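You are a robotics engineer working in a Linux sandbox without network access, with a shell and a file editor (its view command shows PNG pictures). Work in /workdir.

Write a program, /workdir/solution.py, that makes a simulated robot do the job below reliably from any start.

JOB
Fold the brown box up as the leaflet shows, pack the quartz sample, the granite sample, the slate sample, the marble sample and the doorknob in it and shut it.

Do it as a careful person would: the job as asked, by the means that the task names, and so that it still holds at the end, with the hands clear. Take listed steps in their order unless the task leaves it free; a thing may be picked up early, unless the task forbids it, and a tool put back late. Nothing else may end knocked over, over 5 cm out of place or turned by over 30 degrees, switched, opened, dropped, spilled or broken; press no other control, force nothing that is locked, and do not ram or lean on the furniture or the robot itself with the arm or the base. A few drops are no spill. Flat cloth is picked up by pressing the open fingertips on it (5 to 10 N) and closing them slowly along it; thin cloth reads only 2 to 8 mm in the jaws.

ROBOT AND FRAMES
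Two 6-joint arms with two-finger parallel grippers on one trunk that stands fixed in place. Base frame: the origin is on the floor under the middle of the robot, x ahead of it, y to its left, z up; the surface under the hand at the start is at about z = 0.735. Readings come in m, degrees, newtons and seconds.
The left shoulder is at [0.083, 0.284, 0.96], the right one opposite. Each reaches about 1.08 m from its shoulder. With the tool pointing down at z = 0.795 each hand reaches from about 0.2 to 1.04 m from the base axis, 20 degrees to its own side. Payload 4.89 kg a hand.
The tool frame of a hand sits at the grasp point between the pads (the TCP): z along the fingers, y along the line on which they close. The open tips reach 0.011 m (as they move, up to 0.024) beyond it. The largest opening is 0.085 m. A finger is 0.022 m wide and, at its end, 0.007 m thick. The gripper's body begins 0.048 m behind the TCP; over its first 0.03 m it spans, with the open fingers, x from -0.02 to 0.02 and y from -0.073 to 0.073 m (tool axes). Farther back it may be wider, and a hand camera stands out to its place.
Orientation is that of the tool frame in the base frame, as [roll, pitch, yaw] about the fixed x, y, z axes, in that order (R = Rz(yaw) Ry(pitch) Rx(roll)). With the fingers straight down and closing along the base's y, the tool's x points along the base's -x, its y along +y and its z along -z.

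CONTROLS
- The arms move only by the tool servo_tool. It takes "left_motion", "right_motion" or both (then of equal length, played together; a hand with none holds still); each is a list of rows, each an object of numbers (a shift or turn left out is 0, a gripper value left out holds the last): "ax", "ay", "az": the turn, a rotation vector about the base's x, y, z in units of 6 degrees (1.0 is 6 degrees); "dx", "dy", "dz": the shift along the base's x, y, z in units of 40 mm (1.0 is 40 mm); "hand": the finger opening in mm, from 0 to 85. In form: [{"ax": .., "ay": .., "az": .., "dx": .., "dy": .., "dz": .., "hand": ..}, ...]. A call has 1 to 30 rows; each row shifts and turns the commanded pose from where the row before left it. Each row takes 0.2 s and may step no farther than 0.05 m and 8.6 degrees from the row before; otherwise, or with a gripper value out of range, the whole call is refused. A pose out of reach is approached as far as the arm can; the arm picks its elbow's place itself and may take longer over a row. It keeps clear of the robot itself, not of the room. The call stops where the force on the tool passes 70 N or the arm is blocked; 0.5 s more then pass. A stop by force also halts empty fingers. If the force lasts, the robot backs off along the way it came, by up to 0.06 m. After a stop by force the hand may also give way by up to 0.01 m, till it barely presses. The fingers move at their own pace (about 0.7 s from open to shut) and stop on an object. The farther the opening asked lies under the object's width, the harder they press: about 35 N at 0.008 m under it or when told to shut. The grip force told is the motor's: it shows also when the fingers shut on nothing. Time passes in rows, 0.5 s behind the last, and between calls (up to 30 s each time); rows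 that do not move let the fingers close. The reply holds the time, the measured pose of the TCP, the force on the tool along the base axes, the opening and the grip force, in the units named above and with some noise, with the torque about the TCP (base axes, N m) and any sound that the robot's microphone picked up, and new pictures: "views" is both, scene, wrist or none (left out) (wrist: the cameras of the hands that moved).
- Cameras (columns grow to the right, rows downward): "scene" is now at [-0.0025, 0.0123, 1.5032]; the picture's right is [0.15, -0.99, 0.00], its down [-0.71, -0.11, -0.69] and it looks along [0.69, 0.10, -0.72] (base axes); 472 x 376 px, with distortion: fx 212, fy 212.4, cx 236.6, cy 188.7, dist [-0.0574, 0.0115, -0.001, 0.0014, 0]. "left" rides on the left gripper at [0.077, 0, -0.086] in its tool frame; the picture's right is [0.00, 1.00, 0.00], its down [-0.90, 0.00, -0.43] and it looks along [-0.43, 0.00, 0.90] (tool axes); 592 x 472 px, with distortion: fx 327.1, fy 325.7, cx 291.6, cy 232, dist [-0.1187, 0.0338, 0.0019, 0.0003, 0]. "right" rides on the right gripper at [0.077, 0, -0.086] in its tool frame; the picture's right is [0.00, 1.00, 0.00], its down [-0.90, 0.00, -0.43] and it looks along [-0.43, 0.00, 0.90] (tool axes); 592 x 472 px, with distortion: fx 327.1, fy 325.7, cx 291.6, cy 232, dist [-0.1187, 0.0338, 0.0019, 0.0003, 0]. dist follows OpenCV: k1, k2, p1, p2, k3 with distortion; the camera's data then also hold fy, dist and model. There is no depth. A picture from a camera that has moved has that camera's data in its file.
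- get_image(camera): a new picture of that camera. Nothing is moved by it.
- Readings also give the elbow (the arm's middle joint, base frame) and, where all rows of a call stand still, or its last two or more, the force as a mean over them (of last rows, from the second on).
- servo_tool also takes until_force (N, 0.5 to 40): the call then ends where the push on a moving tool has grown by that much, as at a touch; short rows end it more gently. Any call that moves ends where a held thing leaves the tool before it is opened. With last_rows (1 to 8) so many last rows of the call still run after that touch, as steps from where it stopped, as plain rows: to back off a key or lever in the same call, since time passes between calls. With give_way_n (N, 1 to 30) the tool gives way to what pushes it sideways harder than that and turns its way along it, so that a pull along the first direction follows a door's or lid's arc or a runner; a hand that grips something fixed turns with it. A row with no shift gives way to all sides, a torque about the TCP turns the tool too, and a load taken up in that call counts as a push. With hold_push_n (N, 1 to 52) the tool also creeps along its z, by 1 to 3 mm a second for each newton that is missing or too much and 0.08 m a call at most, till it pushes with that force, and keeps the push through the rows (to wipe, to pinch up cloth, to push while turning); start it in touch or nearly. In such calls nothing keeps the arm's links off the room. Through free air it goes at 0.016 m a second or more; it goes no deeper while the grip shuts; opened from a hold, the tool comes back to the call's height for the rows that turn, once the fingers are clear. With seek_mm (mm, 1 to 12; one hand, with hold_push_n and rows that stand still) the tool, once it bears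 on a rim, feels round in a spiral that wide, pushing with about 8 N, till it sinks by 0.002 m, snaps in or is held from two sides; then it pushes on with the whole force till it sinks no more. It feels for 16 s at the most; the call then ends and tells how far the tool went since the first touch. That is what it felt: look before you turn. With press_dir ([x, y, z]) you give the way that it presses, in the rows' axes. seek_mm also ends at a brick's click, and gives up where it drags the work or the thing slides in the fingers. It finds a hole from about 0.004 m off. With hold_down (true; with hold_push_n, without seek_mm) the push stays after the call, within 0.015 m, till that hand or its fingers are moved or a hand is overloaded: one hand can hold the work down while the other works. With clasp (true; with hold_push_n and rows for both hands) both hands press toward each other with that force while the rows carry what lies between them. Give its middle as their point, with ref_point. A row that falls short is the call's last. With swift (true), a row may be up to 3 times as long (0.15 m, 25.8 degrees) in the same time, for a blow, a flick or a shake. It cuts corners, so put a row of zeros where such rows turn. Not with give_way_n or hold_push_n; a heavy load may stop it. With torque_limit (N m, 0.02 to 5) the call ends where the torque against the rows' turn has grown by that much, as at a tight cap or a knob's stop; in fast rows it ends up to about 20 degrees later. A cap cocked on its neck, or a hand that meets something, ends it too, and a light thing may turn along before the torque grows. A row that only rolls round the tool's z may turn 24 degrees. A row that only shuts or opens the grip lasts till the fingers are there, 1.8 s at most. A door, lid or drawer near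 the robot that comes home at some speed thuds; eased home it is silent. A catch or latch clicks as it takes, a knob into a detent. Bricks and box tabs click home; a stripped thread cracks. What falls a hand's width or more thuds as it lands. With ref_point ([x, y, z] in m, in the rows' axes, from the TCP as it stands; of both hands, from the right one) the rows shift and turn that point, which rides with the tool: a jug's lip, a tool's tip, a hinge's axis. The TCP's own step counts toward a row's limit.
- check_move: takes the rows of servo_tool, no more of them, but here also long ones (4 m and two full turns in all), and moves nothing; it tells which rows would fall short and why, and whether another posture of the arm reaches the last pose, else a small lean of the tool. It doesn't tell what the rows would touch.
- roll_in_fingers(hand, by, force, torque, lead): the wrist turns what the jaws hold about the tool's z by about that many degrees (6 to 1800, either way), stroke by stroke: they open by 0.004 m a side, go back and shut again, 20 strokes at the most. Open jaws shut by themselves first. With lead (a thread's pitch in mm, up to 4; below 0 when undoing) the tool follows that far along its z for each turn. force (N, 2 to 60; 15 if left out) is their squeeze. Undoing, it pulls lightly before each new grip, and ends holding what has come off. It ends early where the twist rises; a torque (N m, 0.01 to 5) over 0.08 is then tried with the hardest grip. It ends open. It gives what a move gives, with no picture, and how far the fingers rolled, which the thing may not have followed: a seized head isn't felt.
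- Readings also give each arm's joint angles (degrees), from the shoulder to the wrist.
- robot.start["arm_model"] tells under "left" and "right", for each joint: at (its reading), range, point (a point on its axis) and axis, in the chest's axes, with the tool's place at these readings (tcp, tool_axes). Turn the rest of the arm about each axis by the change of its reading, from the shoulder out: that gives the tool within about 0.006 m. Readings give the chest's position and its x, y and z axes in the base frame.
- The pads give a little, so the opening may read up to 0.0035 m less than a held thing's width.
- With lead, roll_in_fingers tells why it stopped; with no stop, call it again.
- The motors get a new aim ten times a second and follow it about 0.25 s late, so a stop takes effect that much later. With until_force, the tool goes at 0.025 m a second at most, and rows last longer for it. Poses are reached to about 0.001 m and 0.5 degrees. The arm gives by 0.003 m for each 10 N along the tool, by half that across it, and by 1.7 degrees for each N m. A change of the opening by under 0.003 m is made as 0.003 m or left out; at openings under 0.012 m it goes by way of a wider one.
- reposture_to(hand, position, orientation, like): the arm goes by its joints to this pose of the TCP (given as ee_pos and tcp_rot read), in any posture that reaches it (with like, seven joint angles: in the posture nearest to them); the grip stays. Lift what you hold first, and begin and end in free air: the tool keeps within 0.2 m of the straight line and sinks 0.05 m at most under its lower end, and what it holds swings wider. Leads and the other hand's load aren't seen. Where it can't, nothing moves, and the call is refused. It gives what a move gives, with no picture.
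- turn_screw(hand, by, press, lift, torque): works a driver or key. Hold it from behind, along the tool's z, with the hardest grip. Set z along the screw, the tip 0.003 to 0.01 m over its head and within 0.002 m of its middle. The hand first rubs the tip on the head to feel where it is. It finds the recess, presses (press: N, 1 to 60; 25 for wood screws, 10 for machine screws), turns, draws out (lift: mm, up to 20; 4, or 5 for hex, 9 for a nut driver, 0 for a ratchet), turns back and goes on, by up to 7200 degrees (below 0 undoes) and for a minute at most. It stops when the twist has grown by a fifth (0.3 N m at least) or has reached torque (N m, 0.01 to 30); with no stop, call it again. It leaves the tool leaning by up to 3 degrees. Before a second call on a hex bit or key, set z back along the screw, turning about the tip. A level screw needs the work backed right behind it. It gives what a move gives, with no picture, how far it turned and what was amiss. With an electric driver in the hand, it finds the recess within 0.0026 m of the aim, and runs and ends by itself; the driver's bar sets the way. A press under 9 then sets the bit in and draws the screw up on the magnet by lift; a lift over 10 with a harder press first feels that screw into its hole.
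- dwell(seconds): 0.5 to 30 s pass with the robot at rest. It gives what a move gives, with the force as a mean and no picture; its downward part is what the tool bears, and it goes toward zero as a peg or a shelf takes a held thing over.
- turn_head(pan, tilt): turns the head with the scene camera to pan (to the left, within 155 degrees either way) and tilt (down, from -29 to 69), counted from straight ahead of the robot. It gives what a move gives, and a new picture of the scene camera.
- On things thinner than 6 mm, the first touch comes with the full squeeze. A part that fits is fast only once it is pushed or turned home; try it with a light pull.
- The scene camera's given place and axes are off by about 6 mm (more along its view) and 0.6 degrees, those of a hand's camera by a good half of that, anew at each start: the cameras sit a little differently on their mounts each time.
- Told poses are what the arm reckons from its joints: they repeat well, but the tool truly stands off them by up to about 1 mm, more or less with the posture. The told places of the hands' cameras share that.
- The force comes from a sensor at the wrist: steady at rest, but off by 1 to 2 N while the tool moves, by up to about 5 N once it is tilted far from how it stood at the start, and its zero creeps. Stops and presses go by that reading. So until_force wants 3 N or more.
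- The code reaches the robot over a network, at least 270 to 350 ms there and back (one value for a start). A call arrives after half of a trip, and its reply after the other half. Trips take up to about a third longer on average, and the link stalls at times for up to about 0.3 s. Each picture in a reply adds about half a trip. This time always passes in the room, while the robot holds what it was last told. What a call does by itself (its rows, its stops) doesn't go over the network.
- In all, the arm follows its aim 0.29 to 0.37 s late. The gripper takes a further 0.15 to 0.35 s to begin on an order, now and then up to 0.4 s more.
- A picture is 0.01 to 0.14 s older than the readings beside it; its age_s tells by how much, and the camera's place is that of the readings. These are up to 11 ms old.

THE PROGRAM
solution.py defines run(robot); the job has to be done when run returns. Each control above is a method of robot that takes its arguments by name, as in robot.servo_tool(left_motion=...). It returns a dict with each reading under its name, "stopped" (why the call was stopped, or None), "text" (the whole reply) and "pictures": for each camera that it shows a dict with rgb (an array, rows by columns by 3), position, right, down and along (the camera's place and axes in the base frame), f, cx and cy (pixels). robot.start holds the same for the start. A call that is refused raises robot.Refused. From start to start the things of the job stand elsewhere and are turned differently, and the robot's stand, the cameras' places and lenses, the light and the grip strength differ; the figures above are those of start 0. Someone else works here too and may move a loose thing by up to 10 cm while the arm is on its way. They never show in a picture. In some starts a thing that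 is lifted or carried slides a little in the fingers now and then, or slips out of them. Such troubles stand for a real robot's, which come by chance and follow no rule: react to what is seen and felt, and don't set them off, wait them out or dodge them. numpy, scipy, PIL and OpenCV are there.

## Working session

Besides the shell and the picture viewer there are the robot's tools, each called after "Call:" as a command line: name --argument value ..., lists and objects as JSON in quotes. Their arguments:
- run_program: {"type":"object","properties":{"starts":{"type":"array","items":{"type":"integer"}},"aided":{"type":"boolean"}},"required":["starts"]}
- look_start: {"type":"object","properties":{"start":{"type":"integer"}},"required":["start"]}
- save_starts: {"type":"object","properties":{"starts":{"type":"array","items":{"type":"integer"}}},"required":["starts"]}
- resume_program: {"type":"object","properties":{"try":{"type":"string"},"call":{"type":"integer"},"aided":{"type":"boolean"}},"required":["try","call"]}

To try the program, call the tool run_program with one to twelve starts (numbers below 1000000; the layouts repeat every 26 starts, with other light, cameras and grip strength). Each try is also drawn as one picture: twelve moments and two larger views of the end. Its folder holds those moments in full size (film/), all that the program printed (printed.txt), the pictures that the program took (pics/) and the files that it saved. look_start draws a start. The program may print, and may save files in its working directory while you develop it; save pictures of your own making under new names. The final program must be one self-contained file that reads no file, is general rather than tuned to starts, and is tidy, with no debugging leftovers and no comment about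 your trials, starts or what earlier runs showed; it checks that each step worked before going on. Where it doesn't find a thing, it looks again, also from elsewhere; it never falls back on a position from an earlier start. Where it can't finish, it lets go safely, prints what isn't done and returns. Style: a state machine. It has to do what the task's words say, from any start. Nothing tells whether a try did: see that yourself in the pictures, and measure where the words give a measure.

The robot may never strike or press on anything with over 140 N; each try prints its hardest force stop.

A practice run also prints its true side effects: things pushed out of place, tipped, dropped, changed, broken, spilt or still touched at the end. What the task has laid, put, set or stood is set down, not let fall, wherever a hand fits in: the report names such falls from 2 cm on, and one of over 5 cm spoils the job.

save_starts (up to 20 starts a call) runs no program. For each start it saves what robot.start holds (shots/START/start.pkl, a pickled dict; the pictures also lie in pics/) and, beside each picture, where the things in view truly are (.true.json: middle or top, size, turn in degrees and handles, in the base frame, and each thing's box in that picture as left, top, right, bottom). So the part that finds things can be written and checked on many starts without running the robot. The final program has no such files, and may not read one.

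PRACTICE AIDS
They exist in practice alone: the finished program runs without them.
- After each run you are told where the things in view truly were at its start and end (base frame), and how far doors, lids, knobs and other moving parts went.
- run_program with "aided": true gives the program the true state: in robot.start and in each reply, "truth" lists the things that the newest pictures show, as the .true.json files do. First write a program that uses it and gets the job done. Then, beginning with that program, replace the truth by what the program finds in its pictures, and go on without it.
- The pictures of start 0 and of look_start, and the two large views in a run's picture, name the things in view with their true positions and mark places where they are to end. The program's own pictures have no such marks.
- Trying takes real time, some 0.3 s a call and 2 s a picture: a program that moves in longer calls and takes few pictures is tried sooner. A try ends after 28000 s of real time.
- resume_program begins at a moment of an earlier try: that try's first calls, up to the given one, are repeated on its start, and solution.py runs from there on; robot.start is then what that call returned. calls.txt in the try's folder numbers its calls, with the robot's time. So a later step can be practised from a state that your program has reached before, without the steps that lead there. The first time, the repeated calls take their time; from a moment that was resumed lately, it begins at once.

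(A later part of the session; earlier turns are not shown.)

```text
truly, parts that move: brown box left side turns from 90 (shut) to 0 (open) degrees: -0 at the start, -0 to 148.9 on the way, 89.2 at the end; brown box left front ear turns from 90 (shut) to 0 (open) degrees: -0 at the start, -37.5 to 152.7 on the way, 89.6 at the end; brown box left back ear turns from 90 (shut) to 0 (open) degrees: 0 at the start, -37.4 to 172 on the way, 90.1 at the end; brown box front wall turns from 90 (shut) to 0 (open) degrees: -0 at the start, -0 to 91.2 on the way, 89.5 at the end; brown box left lid wing turns from 90 (shut) to 0 (open) degrees: 0 at the start, 0 to 172 on the way, 98.5 at the end; brown box back wall turns from 90 (shut) to 0 (open) degrees: -0 at the start, -1.4 to 90.6 on the way, 89.9 at the end; brown box wall top turns from 90 (shut) to 0 (open) degrees: -0 at the start, -0 to 89.7 on the way, 81.1 at the end; brown box inner wall turns from 90 (shut) to 0 (open) degrees: 0 at the start, 0 to 108.6 on the way, 98 at the end
The box is folded, packed and shut.

start 301: the program ran to its end; ended at 736 s after 294 calls; force stops 0; side effects: none; picture: runs/058_start301/film.png
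truly, at the start (base frame, m): brown box middle [0.793, 0.068, 0.736], turned 8.0 degrees; quartz sample middle [0.734, -0.252, 0.753], turned -85.0 degrees; brown box inside top [0.792, 0.07, 0.738], turned 8.0 degrees; granite sample middle [0.728, -0.184, 0.753], turned -85.0 degrees; slate sample middle [0.82, -0.244, 0.753], turned -85.0 degrees; marble sample middle [0.814, -0.177, 0.753], turned -85.0 degrees; doorknob middle [0.893, -0.204, 0.754], turned -85.0 degrees; brown box left back ear middle [0.679, 0.159, 0.736], turned to 0.0 degrees (shut 90.0, open 0.0); brown box left side middle [0.693, 0.055, 0.736], turned to -0.0 degrees (shut 90.0, open 0.0); blue swatch board middle [0.811, -0.211, 0.739], turned -85.0 degrees; brown box left lid wing middle [0.674, 0.263, 0.736], turned to 0.0 degrees (shut 90.0, open 0.0); brown box left front ear middle [0.708, -0.052, 0.736], turned to -0.0 degrees (shut 90.0, open 0.0); brown box back wall middle [0.778, 0.173, 0.736], turned to -0.0 degrees (shut 90.0, open 0.0); brown box lid middle [0.765, 0.273, 0.736], turned to 0.0 degrees (shut 90.0, open 0.0); brown box front wall middle [0.807, -0.037, 0.736], turned to -0.0 degrees (shut 90.0, open 0.0); brown box inner wall middle [0.814, -0.09, 0.736], turned to 0.0 degrees (shut 90.0, open 0.0)
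truly, at the end (base frame, m): brown box middle [0.74, -0.019, 0.736], turned 0.0 degrees; brown box inside top [0.74, -0.017, 0.738], turned 0.0 degrees; marble sample middle [0.772, -0.003, 0.748], turned -90.0 degrees; doorknob middle [0.741, 0.034, 0.749], turned 12.0 degrees; brown box wall top middle [0.739, -0.097, 0.785], turned to 82.9 degrees (shut 90.0, open 0.0); brown box lid middle [0.74, -0.012, 0.784], turned to 93.1 degrees (shut 90.0, open 0.0); brown box lid flap middle [0.739, -0.089, 0.764], turned to 86.6 degrees (shut 90.0, open 0.0); brown box inner wall middle [0.739, -0.094, 0.762], turned to 96.2 degrees (shut 90.0, open 0.0); brown box front wall middle [0.739, -0.101, 0.761], turned to 89.4 degrees (shut 90.0, open 0.0); brown box right lid wing middle [0.81, -0.015, 0.765], turned to 96.0 degrees (shut 90.0, open 0.0); brown box right side middle [0.816, -0.019, 0.761], turned to 90.4 degrees (shut 90.0, open 0.0); brown box left lid wing middle [0.67, -0.015, 0.765], turned to 98.5 degrees (shut 90.0, open 0.0); brown box left side middle [0.663, -0.019, 0.761], turned to 90.3 degrees (shut 90.0, open 0.0); brown box back wall middle [0.74, 0.064, 0.761], turned to 87.4 degrees (shut 90.0, open 0.0); brown box right back ear middle [0.789, 0.06, 0.76], turned to 89.4 degrees (shut 90.0, open 0.0); brown box left back ear middle [0.69, 0.06, 0.76], turned to 89.4 degrees (shut 90.0, open 0.0)
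truly, parts that move: brown box left back ear turns from 90 (shut) to 0 (open) degrees: 0 at the start, -53.4 to 172 on the way, 89.4 at the end; brown box left side turns from 90 (shut) to 0 (open) degrees: -0 at the start, -0 to 153.1 on the way, 90.3 at the end; brown box left lid wing turns from 90 (shut) to 0 (open) degrees: 0 at the start, 0 to 172 on the way, 98.5 at the end; brown box left front ear turns from 90 (shut) to 0 (open) degrees: -0 at the start, -53.5 to 154.3 on the way, 89.6 at the end; brown box back wall turns from 90 (shut) to 0 (open) degrees: -0 at the start, -0.2 to 90.6 on the way, 87.4 at the end; brown box lid turns from 90 (shut) to 0 (open) degrees: 0 at the start, -1.2 to 93.1 on the way, 93.1 at the end; brown box front wall turns from 90 (shut) to 0 (open) degrees: -0 at the start, -0 to 90.7 on the way, 89.4 at the end; brown box inner wall turns from 90 (shut) to 0 (open) degrees: 0 at the start, 0 to 108.7 on the way, 96.2 at the end
The thing has slipped out of the fingers.
The box is folded, packed and shut.

start 302: the program ran to its end; ended at 792 s after 340 calls; force stops 0; side effects: none; picture: runs/058_start302/film.png
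truly, at the start (base frame, m): brown box middle [0.774, 0.124, 0.736], turned -14.0 degrees; quartz sample middle [0.77, -0.191, 0.753], turned -90.0 degrees; brown box inside top [0.775, 0.125, 0.738], turned -14.0 degrees; granite sample middle [0.77, -0.123, 0.753], turned -90.0 degrees; slate sample middle [0.856, -0.191, 0.753], turned -90.0 degrees; marble sample middle [0.856, -0.123, 0.753], turned -90.0 degrees; doorknob middle [0.932, -0.157, 0.754], turned -90.0 degrees; brown box left side middle [0.677, 0.148, 0.736], turned to -0.0 degrees (shut 90.0, open 0.0); brown box left back ear middle [0.702, 0.25, 0.736], turned to 0.0 degrees (shut 90.0, open 0.0); brown box left front ear middle [0.651, 0.043, 0.736], turned to -0.0 degrees (shut 90.0, open 0.0); brown box back wall middle [0.8, 0.226, 0.736], turned to -0.0 degrees (shut 90.0, open 0.0); brown box front wall middle [0.749, 0.021, 0.736], turned to -0.0 degrees (shut 90.0, open 0.0); brown box left lid wing middle [0.737, 0.349, 0.736], turned to 0.0 degrees (shut 90.0, open 0.0); brown box wall top middle [0.743, -0.006, 0.736], turned to -0.0 degrees (shut 90.0, open 0.0); brown box lid middle [0.824, 0.324, 0.736], turned to 0.0 degrees (shut 90.0, open 0.0); brown box right side middle [0.872, 0.1, 0.736], turned to -0.0 degrees (shut 90.0, open 0.0)
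truly, at the end (base frame, m): brown box middle [0.739, 0.031, 0.736], turned -1.0 degrees; brown box inside top [0.739, 0.033, 0.738], turned -1.0 degrees; slate sample middle [0.705, 0.047, 0.748], turned -90.0 degrees; marble sample middle [0.771, 0.047, 0.748], turned -91.0 degrees; doorknob middle [0.738, 0.088, 0.749], turned 0.0 degrees; brown box lid middle [0.739, 0.038, 0.783], turned to 92.7 degrees (shut 90.0, open 0.0); brown box wall top middle [0.738, -0.047, 0.785], turned to 83.9 degrees (shut 90.0, open 0.0); brown box lid flap middle [0.738, -0.039, 0.763], turned to 87.2 degrees (shut 90.0, open 0.0); brown box inner wall middle [0.738, -0.043, 0.762], turned to 95.2 degrees (shut 90.0, open 0.0); brown box front wall middle [0.738, -0.051, 0.761], turned to 89.4 degrees (shut 90.0, open 0.0); brown box right lid wing middle [0.808, 0.034, 0.765], turned to 97.8 degrees (shut 90.0, open 0.0); brown box right side middle [0.815, 0.031, 0.761], turned to 90.5 degrees (shut 90.0, open 0.0); brown box left front ear middle [0.69, -0.047, 0.761], turned to 89.6 degrees (shut 90.0, open 0.0); brown box left lid wing middle [0.669, 0.036, 0.765], turned to 98.4 degrees (shut 90.0, open 0.0); brown box left side middle [0.662, 0.032, 0.761], turned to 89.3 degrees (shut 90.0, open 0.0); brown box back wall middle [0.74, 0.114, 0.761], turned to 88.2 degrees (shut 90.0, open 0.0)
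truly, parts that move: brown box left side turns from 90 (shut) to 0 (open) degrees: -0 at the start, -0 to 151.5 on the way, 89.3 at the end; brown box left back ear turns from 90 (shut) to 0 (open) degrees: 0 at the start, -47.7 to 172 on the way, 89.4 at the end; brown box left front ear turns from 90 (shut) to 0 (open) degrees: -0 at the start, -47.7 to 155 on the way, 89.6 at the end; brown box back wall turns from 90 (shut) to 0 (open) degrees: -0 at the start, -0.3 to 90.5 on the way, 88.2 at the end; brown box front wall turns from 90 (shut) to 0 (open) degrees: -0 at the start, -0 to 90.8 on the way, 89.4 at the end; brown box left lid wing turns from 90 (shut) to 0 (open) degrees: 0 at the start, 0 to 172 on the way, 98.4 at the end; brown box wall top turns from 90 (shut) to 0 (open) degrees: -0 at the start, -0 to 97.1 on the way, 83.9 at the end; brown box lid turns from 90 (shut) to 0 (open) degrees: 0 at the start, -1 to 92.7 on the way, 92.7 at the end
The thing has slipped out of the fingers.
The box is folded, packed and shut.

start 303: the program ran to its end; ended at 775 s after 328 calls; force stops 0; side effects: none; picture: runs/058_start303/film.png
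truly, at the start (base frame, m): brown box middle [0.777, 0.189, 0.738], turned -19.0 degrees; quartz sample middle [0.718, -0.161, 0.753], turned -86.0 degrees; brown box inside top [0.778, 0.191, 0.739], turned -19.0 degrees; granite sample middle [0.713, -0.093, 0.753], turned -86.0 degrees; slate sample middle [0.804, -0.155, 0.753], turned -86.0 degrees; marble sample middle [0.799, -0.087, 0.753], turned -86.0 degrees; doorknob middle [0.877, -0.116, 0.754], turned -86.0 degrees; brown box left side middle [0.682, 0.222, 0.737], turned to 0.1 degrees (shut 90.0, open 0.0); brown box left front ear middle [0.647, 0.12, 0.737], turned to 0.1 degrees (shut 90.0, open 0.0); brown box left back ear middle [0.717, 0.321, 0.737], turned to -0.0 degrees (shut 90.0, open 0.0); blue swatch board middle [0.795, -0.122, 0.739], turned -86.0 degrees; brown box left lid wing middle [0.76, 0.417, 0.737], turned to -0.0 degrees (shut 90.0, open 0.0); brown box front wall middle [0.743, 0.089, 0.737], turned to -0.0 degrees (shut 90.0, open 0.0); brown box back wall middle [0.812, 0.289, 0.738], turned to 0.0 degrees (shut 90.0, open 0.0); brown box wall top middle [0.734, 0.063, 0.737], turned to -0.0 degrees (shut 90.0, open 0.0); brown box inner wall middle [0.725, 0.038, 0.737], turned to -0.0 degrees (shut 90.0, open 0.0)
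truly, at the end (base frame, m): brown box middle [0.691, 0.067, 0.736], turned -1.0 degrees; brown box inside top [0.691, 0.069, 0.738], turned -1.0 degrees; slate sample middle [0.658, 0.084, 0.748], turned -92.0 degrees; marble sample middle [0.724, 0.082, 0.748], turned -92.0 degrees; doorknob middle [0.691, 0.125, 0.749], turned 4.0 degrees; brown box lid middle [0.691, 0.074, 0.783], turned to 93.5 degrees (shut 90.0, open 0.0); brown box wall top middle [0.689, -0.011, 0.785], turned to 83.6 degrees (shut 90.0, open 0.0); brown box lid flap middle [0.689, -0.003, 0.762], turned to 86.2 degrees (shut 90.0, open 0.0); brown box inner wall middle [0.689, -0.007, 0.762], turned to 95.5 degrees (shut 90.0, open 0.0); brown box right lid wing middle [0.76, 0.07, 0.765], turned to 98.1 degrees (shut 90.0, open 0.0); brown box front wall middle [0.689, -0.015, 0.761], turned to 89.4 degrees (shut 90.0, open 0.0); brown box right side middle [0.768, 0.066, 0.761], turned to 89.8 degrees (shut 90.0, open 0.0); brown box left front ear middle [0.642, -0.01, 0.761], turned to 89.6 degrees (shut 90.0, open 0.0); brown box left lid wing middle [0.622, 0.073, 0.765], turned to 98.4 degrees (shut 90.0, open 0.0); brown box left side middle [0.614, 0.069, 0.761], turned to 89.4 degrees (shut 90.0, open 0.0); brown box back wall middle [0.693, 0.15, 0.761], turned to 87.5 degrees (shut 90.0, open 0.0)
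truly, parts that move: brown box left side turns from 90 (shut) to 0 (open) degrees: 0.1 at the start, 0.1 to 151.3 on the way, 89.4 at the end; brown box left front ear turns from 90 (shut) to 0 (open) degrees: 0.1 at the start, -47 to 155.2 on the way, 89.6 at the end; brown box left back ear turns from 90 (shut) to 0 (open) degrees: -0 at the start, -46.9 to 172 on the way, 89.4 at the end; brown box left lid wing turns from 90 (shut) to 0 (open) degrees: -0 at the start, -0 to 172 on the way, 98.4 at the end; brown box front wall turns from 90 (shut) to 0 (open) degrees: -0 at the start, -0 to 90.9 on the way, 89.4 at the end; brown box back wall turns from 90 (shut) to 0 (open) degrees: 0 at the start, -0.3 to 90.6 on the way, 87.5 at the end; brown box wall top turns from 90 (shut) to 0 (open) degrees: -0 at the start, -0 to 97.7 on the way, 83.6 at the end; brown box inner wall turns from 90 (shut) to 0 (open) degrees: -0 at the start, -0 to 108.2 on the way, 95.5 at the end
The box is folded, packed and shut.

start 304: the program ran to its end; ended at 768 s after 317 calls; force stops 0; side effects: none; picture: runs/058_start304/film.png
truly, at the start (base frame, m): brown box middle [0.815, 0.201, 0.736], turned 32.0 degrees; quartz sample middle [0.742, -0.141, 0.753], turned -91.0 degrees; brown box inside top [0.814, 0.202, 0.738], turned 32.0 degrees; granite sample middle [0.742, -0.073, 0.753], turned -91.0 degrees; slate sample middle [0.828, -0.142, 0.753], turned -91.0 degrees; marble sample middle [0.828, -0.074, 0.753], turned -91.0 degrees; doorknob middle [0.904, -0.108, 0.754], turned -91.0 degrees; brown box left back ear middle [0.674, 0.237, 0.736], turned to 0.0 degrees (shut 90.0, open 0.0); brown box left lid wing middle [0.627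, 0.331, 0.736], turned to 0.0 degrees (shut 90.0, open 0.0); brown box left side middle [0.729, 0.147, 0.736], turned to 0.0 degrees (shut 90.0, open 0.0); brown box back wall middle [0.759, 0.29, 0.736], turned to -0.0 degrees (shut 90.0, open 0.0); brown box lid middle [0.706, 0.376, 0.736], turned to -0.0 degrees (shut 90.0, open 0.0); brown box left front ear middle [0.786, 0.056, 0.736], turned to -0.0 degrees (shut 90.0, open 0.0); brown box lid flap middle [0.655, 0.457, 0.736], turned to 0.0 degrees (shut 90.0, open 0.0); blue swatch board middle [0.822, -0.107, 0.739], turned -91.0 degrees; brown box front wall middle [0.87, 0.111, 0.736], turned to -0.0 degrees (shut 90.0, open 0.0)
truly, at the end (base frame, m): brown box middle [0.739, 0.077, 0.736], turned -1.0 degrees; brown box inside top [0.739, 0.079, 0.738], turned -1.0 degrees; slate sample middle [0.706, 0.095, 0.748], turned -92.0 degrees; marble sample middle [0.772, 0.092, 0.748], turned -92.0 degrees; doorknob middle [0.739, 0.133, 0.749], turned 3.0 degrees; brown box lid middle [0.739, 0.083, 0.784], turned to 91.0 degrees (shut 90.0, open 0.0); brown box wall top middle [0.738, -0.001, 0.785], turned to 84.0 degrees (shut 90.0, open 0.0); brown box lid flap middle [0.738, 0.006, 0.763], turned to 89.1 degrees (shut 90.0, open 0.0); brown box inner wall middle [0.738, 0.003, 0.762], turned to 95.1 degrees (shut 90.0, open 0.0); brown box right lid wing middle [0.809, 0.078, 0.765], turned to 98.3 degrees (shut 90.0, open 0.0); brown box front wall middle [0.737, -0.005, 0.761], turned to 89.4 degrees (shut 90.0, open 0.0); brown box right side middle [0.816, 0.076, 0.761], turned to 89.9 degrees (shut 90.0, open 0.0); brown box left front ear middle [0.69, 0.0, 0.761], turned to 89.6 degrees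 (shut 90.0, open 0.0); brown box left lid wing middle [0.67, 0.081, 0.765], turned to 98.5 degrees (shut 90.0, open 0.0); brown box left side middle [0.662, 0.079, 0.761], turned to 89.2 degrees (shut 90.0, open 0.0); brown box back wall middle [0.741, 0.159, 0.761], turned to 89.7 degrees (shut 90.0, open 0.0)
truly, parts that move: brown box left back ear turns from 90 (shut) to 0 (open) degrees: 0 at the start, -54 to 172 on the way, 89.6 at the end; brown box left lid wing turns from 90 (shut) to 0 (open) degrees: 0 at the start, 0 to 172 on the way, 98.5 at the end; brown box left side turns from 90 (shut) to 0 (open) degrees: 0 at the start, 0 to 153.3 on the way, 89.2 at the end; brown box back wall turns from 90 (shut) to 0 (open) degrees: -0 at the start, -0.2 to 90.6 on the way, 89.7 at the end; brown box lid turns from 90 (shut) to 0 (open) degrees: -0 at the start, -0.9 to 91 on the way, 91 at the end; brown box left front ear turns from 90 (shut) to 0 (open) degrees: -0 at the start, -54.1 to 157.5 on the way, 89.6 at the end; brown box lid flap turns from 90 (shut) to 0 (open) degrees: 0 at the start, 0 to 122.4 on the way, 89.1 at the end; brown box front wall turns from 90 (shut) to 0 (open) degrees: -0 at the start, -0 to 90.7 on the way, 89.4 at the end
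The box is folded, packed and shut.

start 305: the program ran to its end; ended at 716 s after 320 calls; force stops 0; side effects: none; picture: runs/058_start305/film.png
truly, at the start (base frame, m): brown box middle [0.776, 0.3, 0.736], turned -1.0 degrees; quartz sample middle [0.766, -0.052, 0.753], turned -88.0 degrees; brown box inside top [0.776, 0.302, 0.738], turned -1.0 degrees; granite sample middle [0.763, 0.016, 0.753], turned -88.0 degrees; slate sample middle [0.852, -0.049, 0.753], turned -88.0 degrees; marble sample middle [0.849, 0.019, 0.753], turned -88.0 degrees; doorknob middle [0.927, -0.013, 0.754], turned -88.0 degrees; brown box left side middle [0.675, 0.301, 0.736], turned to -0.0 degrees (shut 90.0, open 0.0); brown box left back ear middle [0.677, 0.407, 0.736], turned to 0.0 degrees (shut 90.0, open 0.0); brown box left front ear middle [0.674, 0.194, 0.736], turned to -0.0 degrees (shut 90.0, open 0.0); brown box back wall middle [0.777, 0.406, 0.736], turned to -0.0 degrees (shut 90.0, open 0.0); brown box front wall middle [0.775, 0.194, 0.736], turned to -0.0 degrees (shut 90.0, open 0.0); brown box wall top middle [0.774, 0.167, 0.736], turned to -0.0 degrees (shut 90.0, open 0.0); blue swatch board middle [0.845, -0.015, 0.739], turned -88.0 degrees; brown box inner wall middle [0.774, 0.14, 0.736], turned to 0.0 degrees (shut 90.0, open 0.0); brown box left lid wing middle [0.688, 0.511, 0.736], turned to 0.0 degrees (shut 90.0, open 0.0)
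truly, at the end (base frame, m): brown box middle [0.742, 0.177, 0.736], turned -1.0 degrees; brown box inside top [0.742, 0.179, 0.738], turned -1.0 degrees; slate sample middle [0.708, 0.194, 0.748], turned -91.0 degrees; marble sample middle [0.774, 0.193, 0.748], turned -91.0 degrees; doorknob middle [0.742, 0.235, 0.749], turned 2.0 degrees; brown box lid middle [0.742, 0.183, 0.784], turned to 91.9 degrees (shut 90.0, open 0.0); brown box wall top middle [0.741, 0.098, 0.785], turned to 78.6 degrees (shut 90.0, open 0.0); brown box lid flap middle [0.741, 0.106, 0.763], turned to 88.1 degrees (shut 90.0, open 0.0); brown box inner wall middle [0.741, 0.102, 0.762], turned to 100.4 degrees (shut 90.0, open 0.0); brown box right lid wing middle [0.811, 0.179, 0.765], turned to 97.3 degrees (shut 90.0, open 0.0); brown box front wall middle [0.741, 0.095, 0.761], turned to 89.5 degrees (shut 90.0, open 0.0); brown box right front ear middle [0.788, 0.098, 0.761], turned to 89.6 degrees (shut 90.0, open 0.0); brown box right side middle [0.818, 0.176, 0.761], turned to 89.2 degrees (shut 90.0, open 0.0); brown box left front ear middle [0.693, 0.099, 0.761], turned to 89.6 degrees (shut 90.0, open 0.0); brown box left lid wing middle [0.672, 0.181, 0.765], turned to 98.5 degrees (shut 90.0, open 0.0); brown box left side middle [0.665, 0.178, 0.761], turned to 89.2 degrees (shut 90.0, open 0.0)
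truly, parts that move: brown box left side turns from 90 (shut) to 0 (open) degrees: -0 at the start, -0 to 150.9 on the way, 89.2 at the end; brown box left back ear turns from 90 (shut) to 0 (open) degrees: 0 at the start, -45.3 to 172 on the way, 89.5 at the end; brown box left front ear turns from 90 (shut) to 0 (open) degrees: -0 at the start, -45.4 to 153.8 on the way, 89.6 at the end; brown box back wall turns from 90 (shut) to 0 (open) degrees: -0 at the start, -0.2 to 90.5 on the way, 88.9 at the end; brown box front wall turns from 90 (shut) to 0 (open) degrees: -0 at the start, -0 to 91.3 on the way, 89.5 at the end; brown box wall top turns from 90 (shut) to 0 (open) degrees: -0 at the start, -0 to 80.5 on the way, 78.6 at the end; brown box inner wall turns from 90 (shut) to 0 (open) degrees: 0 at the start, 0 to 119.1 on the way, 100.4 at the end; brown box left lid wing turns from 90 (shut) to 0 (open) degrees: 0 at the start, 0 to 172 on the way, 98.5 at the end
The box is folded, packed and shut.

start 306: the program ran to its end; ended at 718 s after 332 calls; force stops 0; side effects: none; picture: runs/058_start306/film.png
truly, at the start (base frame, m): brown box middle [0.786, 0.23, 0.736], turned -5.0 degrees; quartz sample middle [0.755, -0.157, 0.753], turned -88.0 degrees; brown box inside top [0.786, 0.231, 0.738], turned -5.0 degrees; granite sample middle [0.752, -0.089, 0.753], turned -88.0 degrees; slate sample middle [0.841, -0.154, 0.753], turned -88.0 degrees; marble sample middle [0.838, -0.086, 0.753], turned -88.0 degrees; doorknob middle [0.915, -0.117, 0.754], turned -88.0 degrees; brown box left side middle [0.686, 0.239, 0.736], turned to -0.0 degrees (shut 90.0, open 0.0); brown box left front ear middle [0.676,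 0.132, 0.736], turned to -0.0 degrees (shut 90.0, open 0.0); brown box left back ear middle [0.695, 0.344, 0.736], turned to 0.0 degrees (shut 90.0, open 0.0); brown box front wall middle [0.776, 0.124, 0.736], turned to -0.0 degrees (shut 90.0, open 0.0); brown box back wall middle [0.796, 0.335, 0.736], turned to -0.0 degrees (shut 90.0, open 0.0); brown box wall top middle [0.774, 0.097, 0.736], turned to -0.0 degrees (shut 90.0, open 0.0); brown box left lid wing middle [0.715, 0.446, 0.736], turned to 0.0 degrees (shut 90.0, open 0.0); brown box inner wall middle [0.771, 0.07, 0.736], turned to 0.0 degrees (shut 90.0, open 0.0); brown box lid middle [0.805, 0.435, 0.736], turned to 0.0 degrees (shut 90.0, open 0.0)
truly, at the end (base frame, m): brown box middle [0.742, 0.067, 0.736], turned -2.0 degrees; brown box inside top [0.742, 0.069, 0.738], turned -2.0 degrees; slate sample middle [0.708, 0.084, 0.748], turned -93.0 degrees; marble sample middle [0.774, 0.083, 0.748], turned -92.0 degrees; doorknob middle [0.743, 0.125, 0.749], turned 1.0 degrees; brown box lid middle [0.742, 0.073, 0.783], turned to 92.2 degrees (shut 90.0, open 0.0); brown box wall top middle [0.739, -0.011, 0.785], turned to 83.8 degrees (shut 90.0, open 0.0); brown box lid flap middle [0.74, -0.003, 0.763], turned to 87.8 degrees (shut 90.0, open 0.0); brown box inner wall middle [0.74, -0.007, 0.762], turned to 95.3 degrees (shut 90.0, open 0.0); brown box right lid wing middle [0.811, 0.069, 0.765], turned to 97.2 degrees (shut 90.0, open 0.0); brown box front wall middle [0.739, -0.014, 0.761], turned to 89.4 degrees (shut 90.0, open 0.0); brown box right side middle [0.818, 0.065, 0.761], turned to 90.2 degrees (shut 90.0, open 0.0); brown box left lid wing middle [0.672, 0.073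, 0.765], turned to 98.5 degrees (shut 90.0, open 0.0); brown box left side middle [0.665, 0.07, 0.761], turned to 89.3 degrees (shut 90.0, open 0.0); brown box back wall middle [0.744, 0.15, 0.761], turned to 88.7 degrees (shut 90.0, open 0.0); brown box right back ear middle [0.793, 0.144, 0.76], turned to 90.0 degrees (shut 90.0, open 0.0)
truly, parts that move: brown box left side turns from 90 (shut) to 0 (open) degrees: -0 at the start, -0 to 152.3 on the way, 89.3 at the end; brown box left front ear turns from 90 (shut) to 0 (open) degrees: -0 at the start, -50.4 to 156.4 on the way, 89.6 at the end; brown box left back ear turns from 90 (shut) to 0 (open) degrees: 0 at the start, -50.4 to 172 on the way, 89.5 at the end; brown box front wall turns from 90 (shut) to 0 (open) degrees: -0 at the start, -0 to 90.9 on the way, 89.4 at the end; brown box back wall turns from 90 (shut) to 0 (open) degrees: -0 at the start, -0 to 90.6 on the way, 88.7 at the end; brown box wall top turns from 90 (shut) to 0 (open) degrees: -0 at the start, -0 to 97.9 on the way, 83.8 at the end; brown box left lid wing turns from 90 (shut) to 0 (open) degrees: 0 at the start, 0 to 172 on the way, 98.5 at the end; brown box inner wall turns from 90 (shut) to 0 (open) degrees: 0 at the start, 0 to 108.4 on the way, 95.3 at the end
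The box is folded, packed and shut.
```

```bash
cd /workdir; cat dev/last_open.py; python3 dev/last_open.py 058; ls runs/058_start301 runs/058_start301/film
```

```text
import sys,glob,json,numpy as np,cv2
from PIL import Image
tiles=[]
for d in sorted(glob.glob(f'/workdir/runs/{sys.argv[1]}_*')):
    groups=[]
    for f in sorted(glob.glob(d+'/pics/*.json')):
        p=np.array(json.load(open(f))['position'])
        if not groups or np.linalg.norm(groups[-1][0]-p)>0.0004 : groups.append((p,f))
    if 'shut.' not in open(d+'/printed.txt').read(): continue
    im=np.array(Image.open(groups[-4][1][:-5]+'.png').convert('RGB'))[0:290,120:470].copy()
    im=np.clip(im*(150/np.percentile(im,90)),0,255).astype(np.uint8)
    cv2.putText(im,d.split('start')[1],(4,18),0,0.6,(255,255,0),2); tiles.append(im)
while len(tiles)%4: tiles.append(tiles[0]*0)
Image.fromarray(np.vstack([np.hstack(tiles[i:i+4]) for i in range(0,len(tiles),4)])).save('/workdir/dev/t.png')
runs/058_start301:
calls.txt
film
film.png
pics
printed.txt
solution.py

runs/058_start301/film:
00_0s.png
01_36s.png
02_59s.png
03_97s.png
04_125s.png
05_175s.png
06_220s.png
07_315s.png
08_393s.png
09_543s.png
10_643s.png
11_736s.png
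```

View /workdir/dev/t.png

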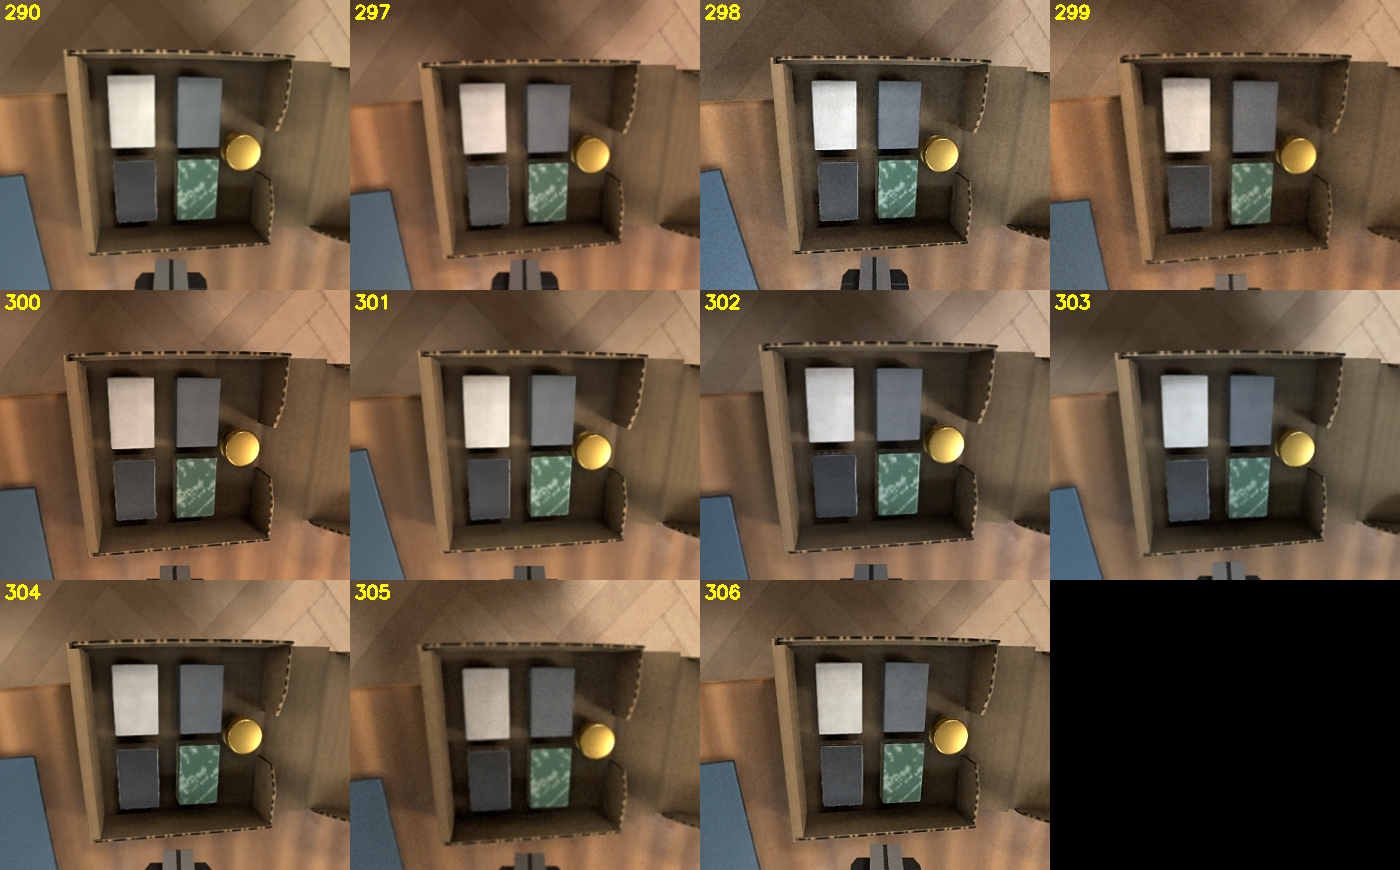

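View /workdir/runs/058_start301/film.png

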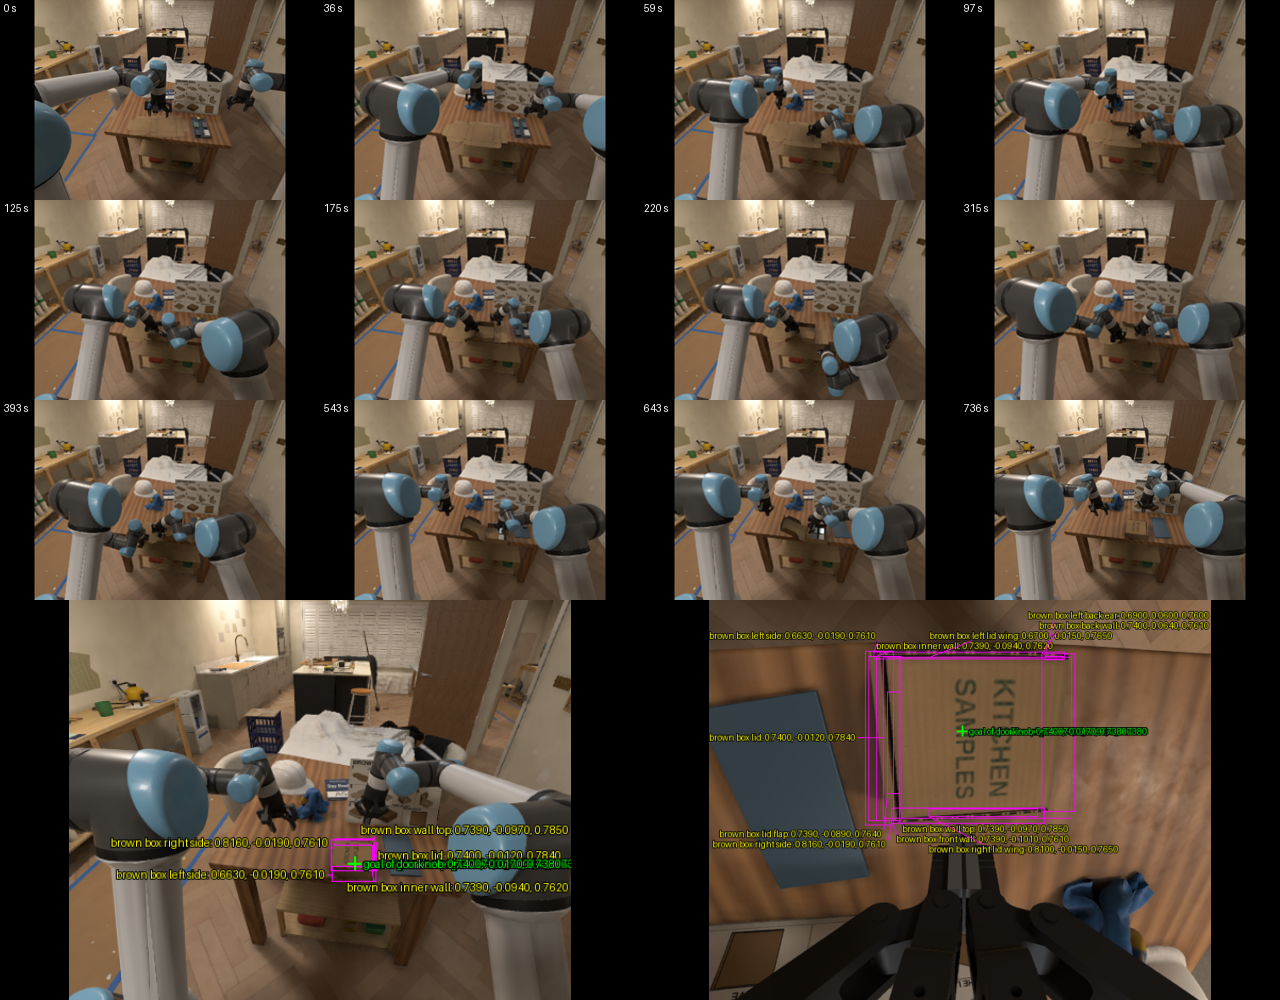

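```bash
cd /workdir; cmp solution.py runs/058_start306/solution.py && echo "identical to the file that ran"; grep -nE "open\(|pickle|json|truth|imwrite|\.save\(|np\.load|TODO|debug|start [0-9]|layout|trial" solution.py; echo "grep done"; python3 -m pyflakes solution.py 2>&1 | head; grep -n "print(" solution.py; for d in runs/058_*; do echo "$(basename $d): slips $(grep -c slipped $d/printed.txt), troubles $(grep -c Trouble $d/printed.txt), $(tail -1 $d/printed.txt | cut -c1-40)"; done
```

```text
identical to the file that ran
grep done
python3.13: No module named pyflakes
1282:            print('The box is folded, packed and shut.')
1292:            print(f'Trouble while trying to {self.STEPS[self.state]}: {trouble}')
1304:                    print(f'Could not lift the {hand} hand: {trouble}')
1315:        print(f'Could not {self.STEPS[self.state]}: {trouble}.')
1316:        print('Not done: ' + '; '.join(self.STEPS[step] for step in steps[steps.index(self.state):]) + '.')
1758:            print('The thing has slipped out of the fingers.')
058_start290: slips 2, troubles 0, The box is folded, packed and shut.
058_start296: slips 0, troubles 0, Not done: get the flat box free of the c
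058_start297: slips 0, troubles 0, The box is folded, packed and shut.
058_start298: slips 0, troubles 0, The box is folded, packed and shut.
058_start299: slips 0, troubles 0, The box is folded, packed and shut.
058_start300: slips 0, troubles 0, The box is folded, packed and shut.
058_start301: slips 1, troubles 0, The box is folded, packed and shut.
058_start302: slips 1, troubles 0, The box is folded, packed and shut.
058_start303: slips 0, troubles 0, The box is folded, packed and shut.
058_start304: slips 0, troubles 0, The box is folded, packed and shut.
058_start305: slips 0, troubles 0, The box is folded, packed and shut.
058_start306: slips 0, troubles 0, The box is folded, packed and shut.
```

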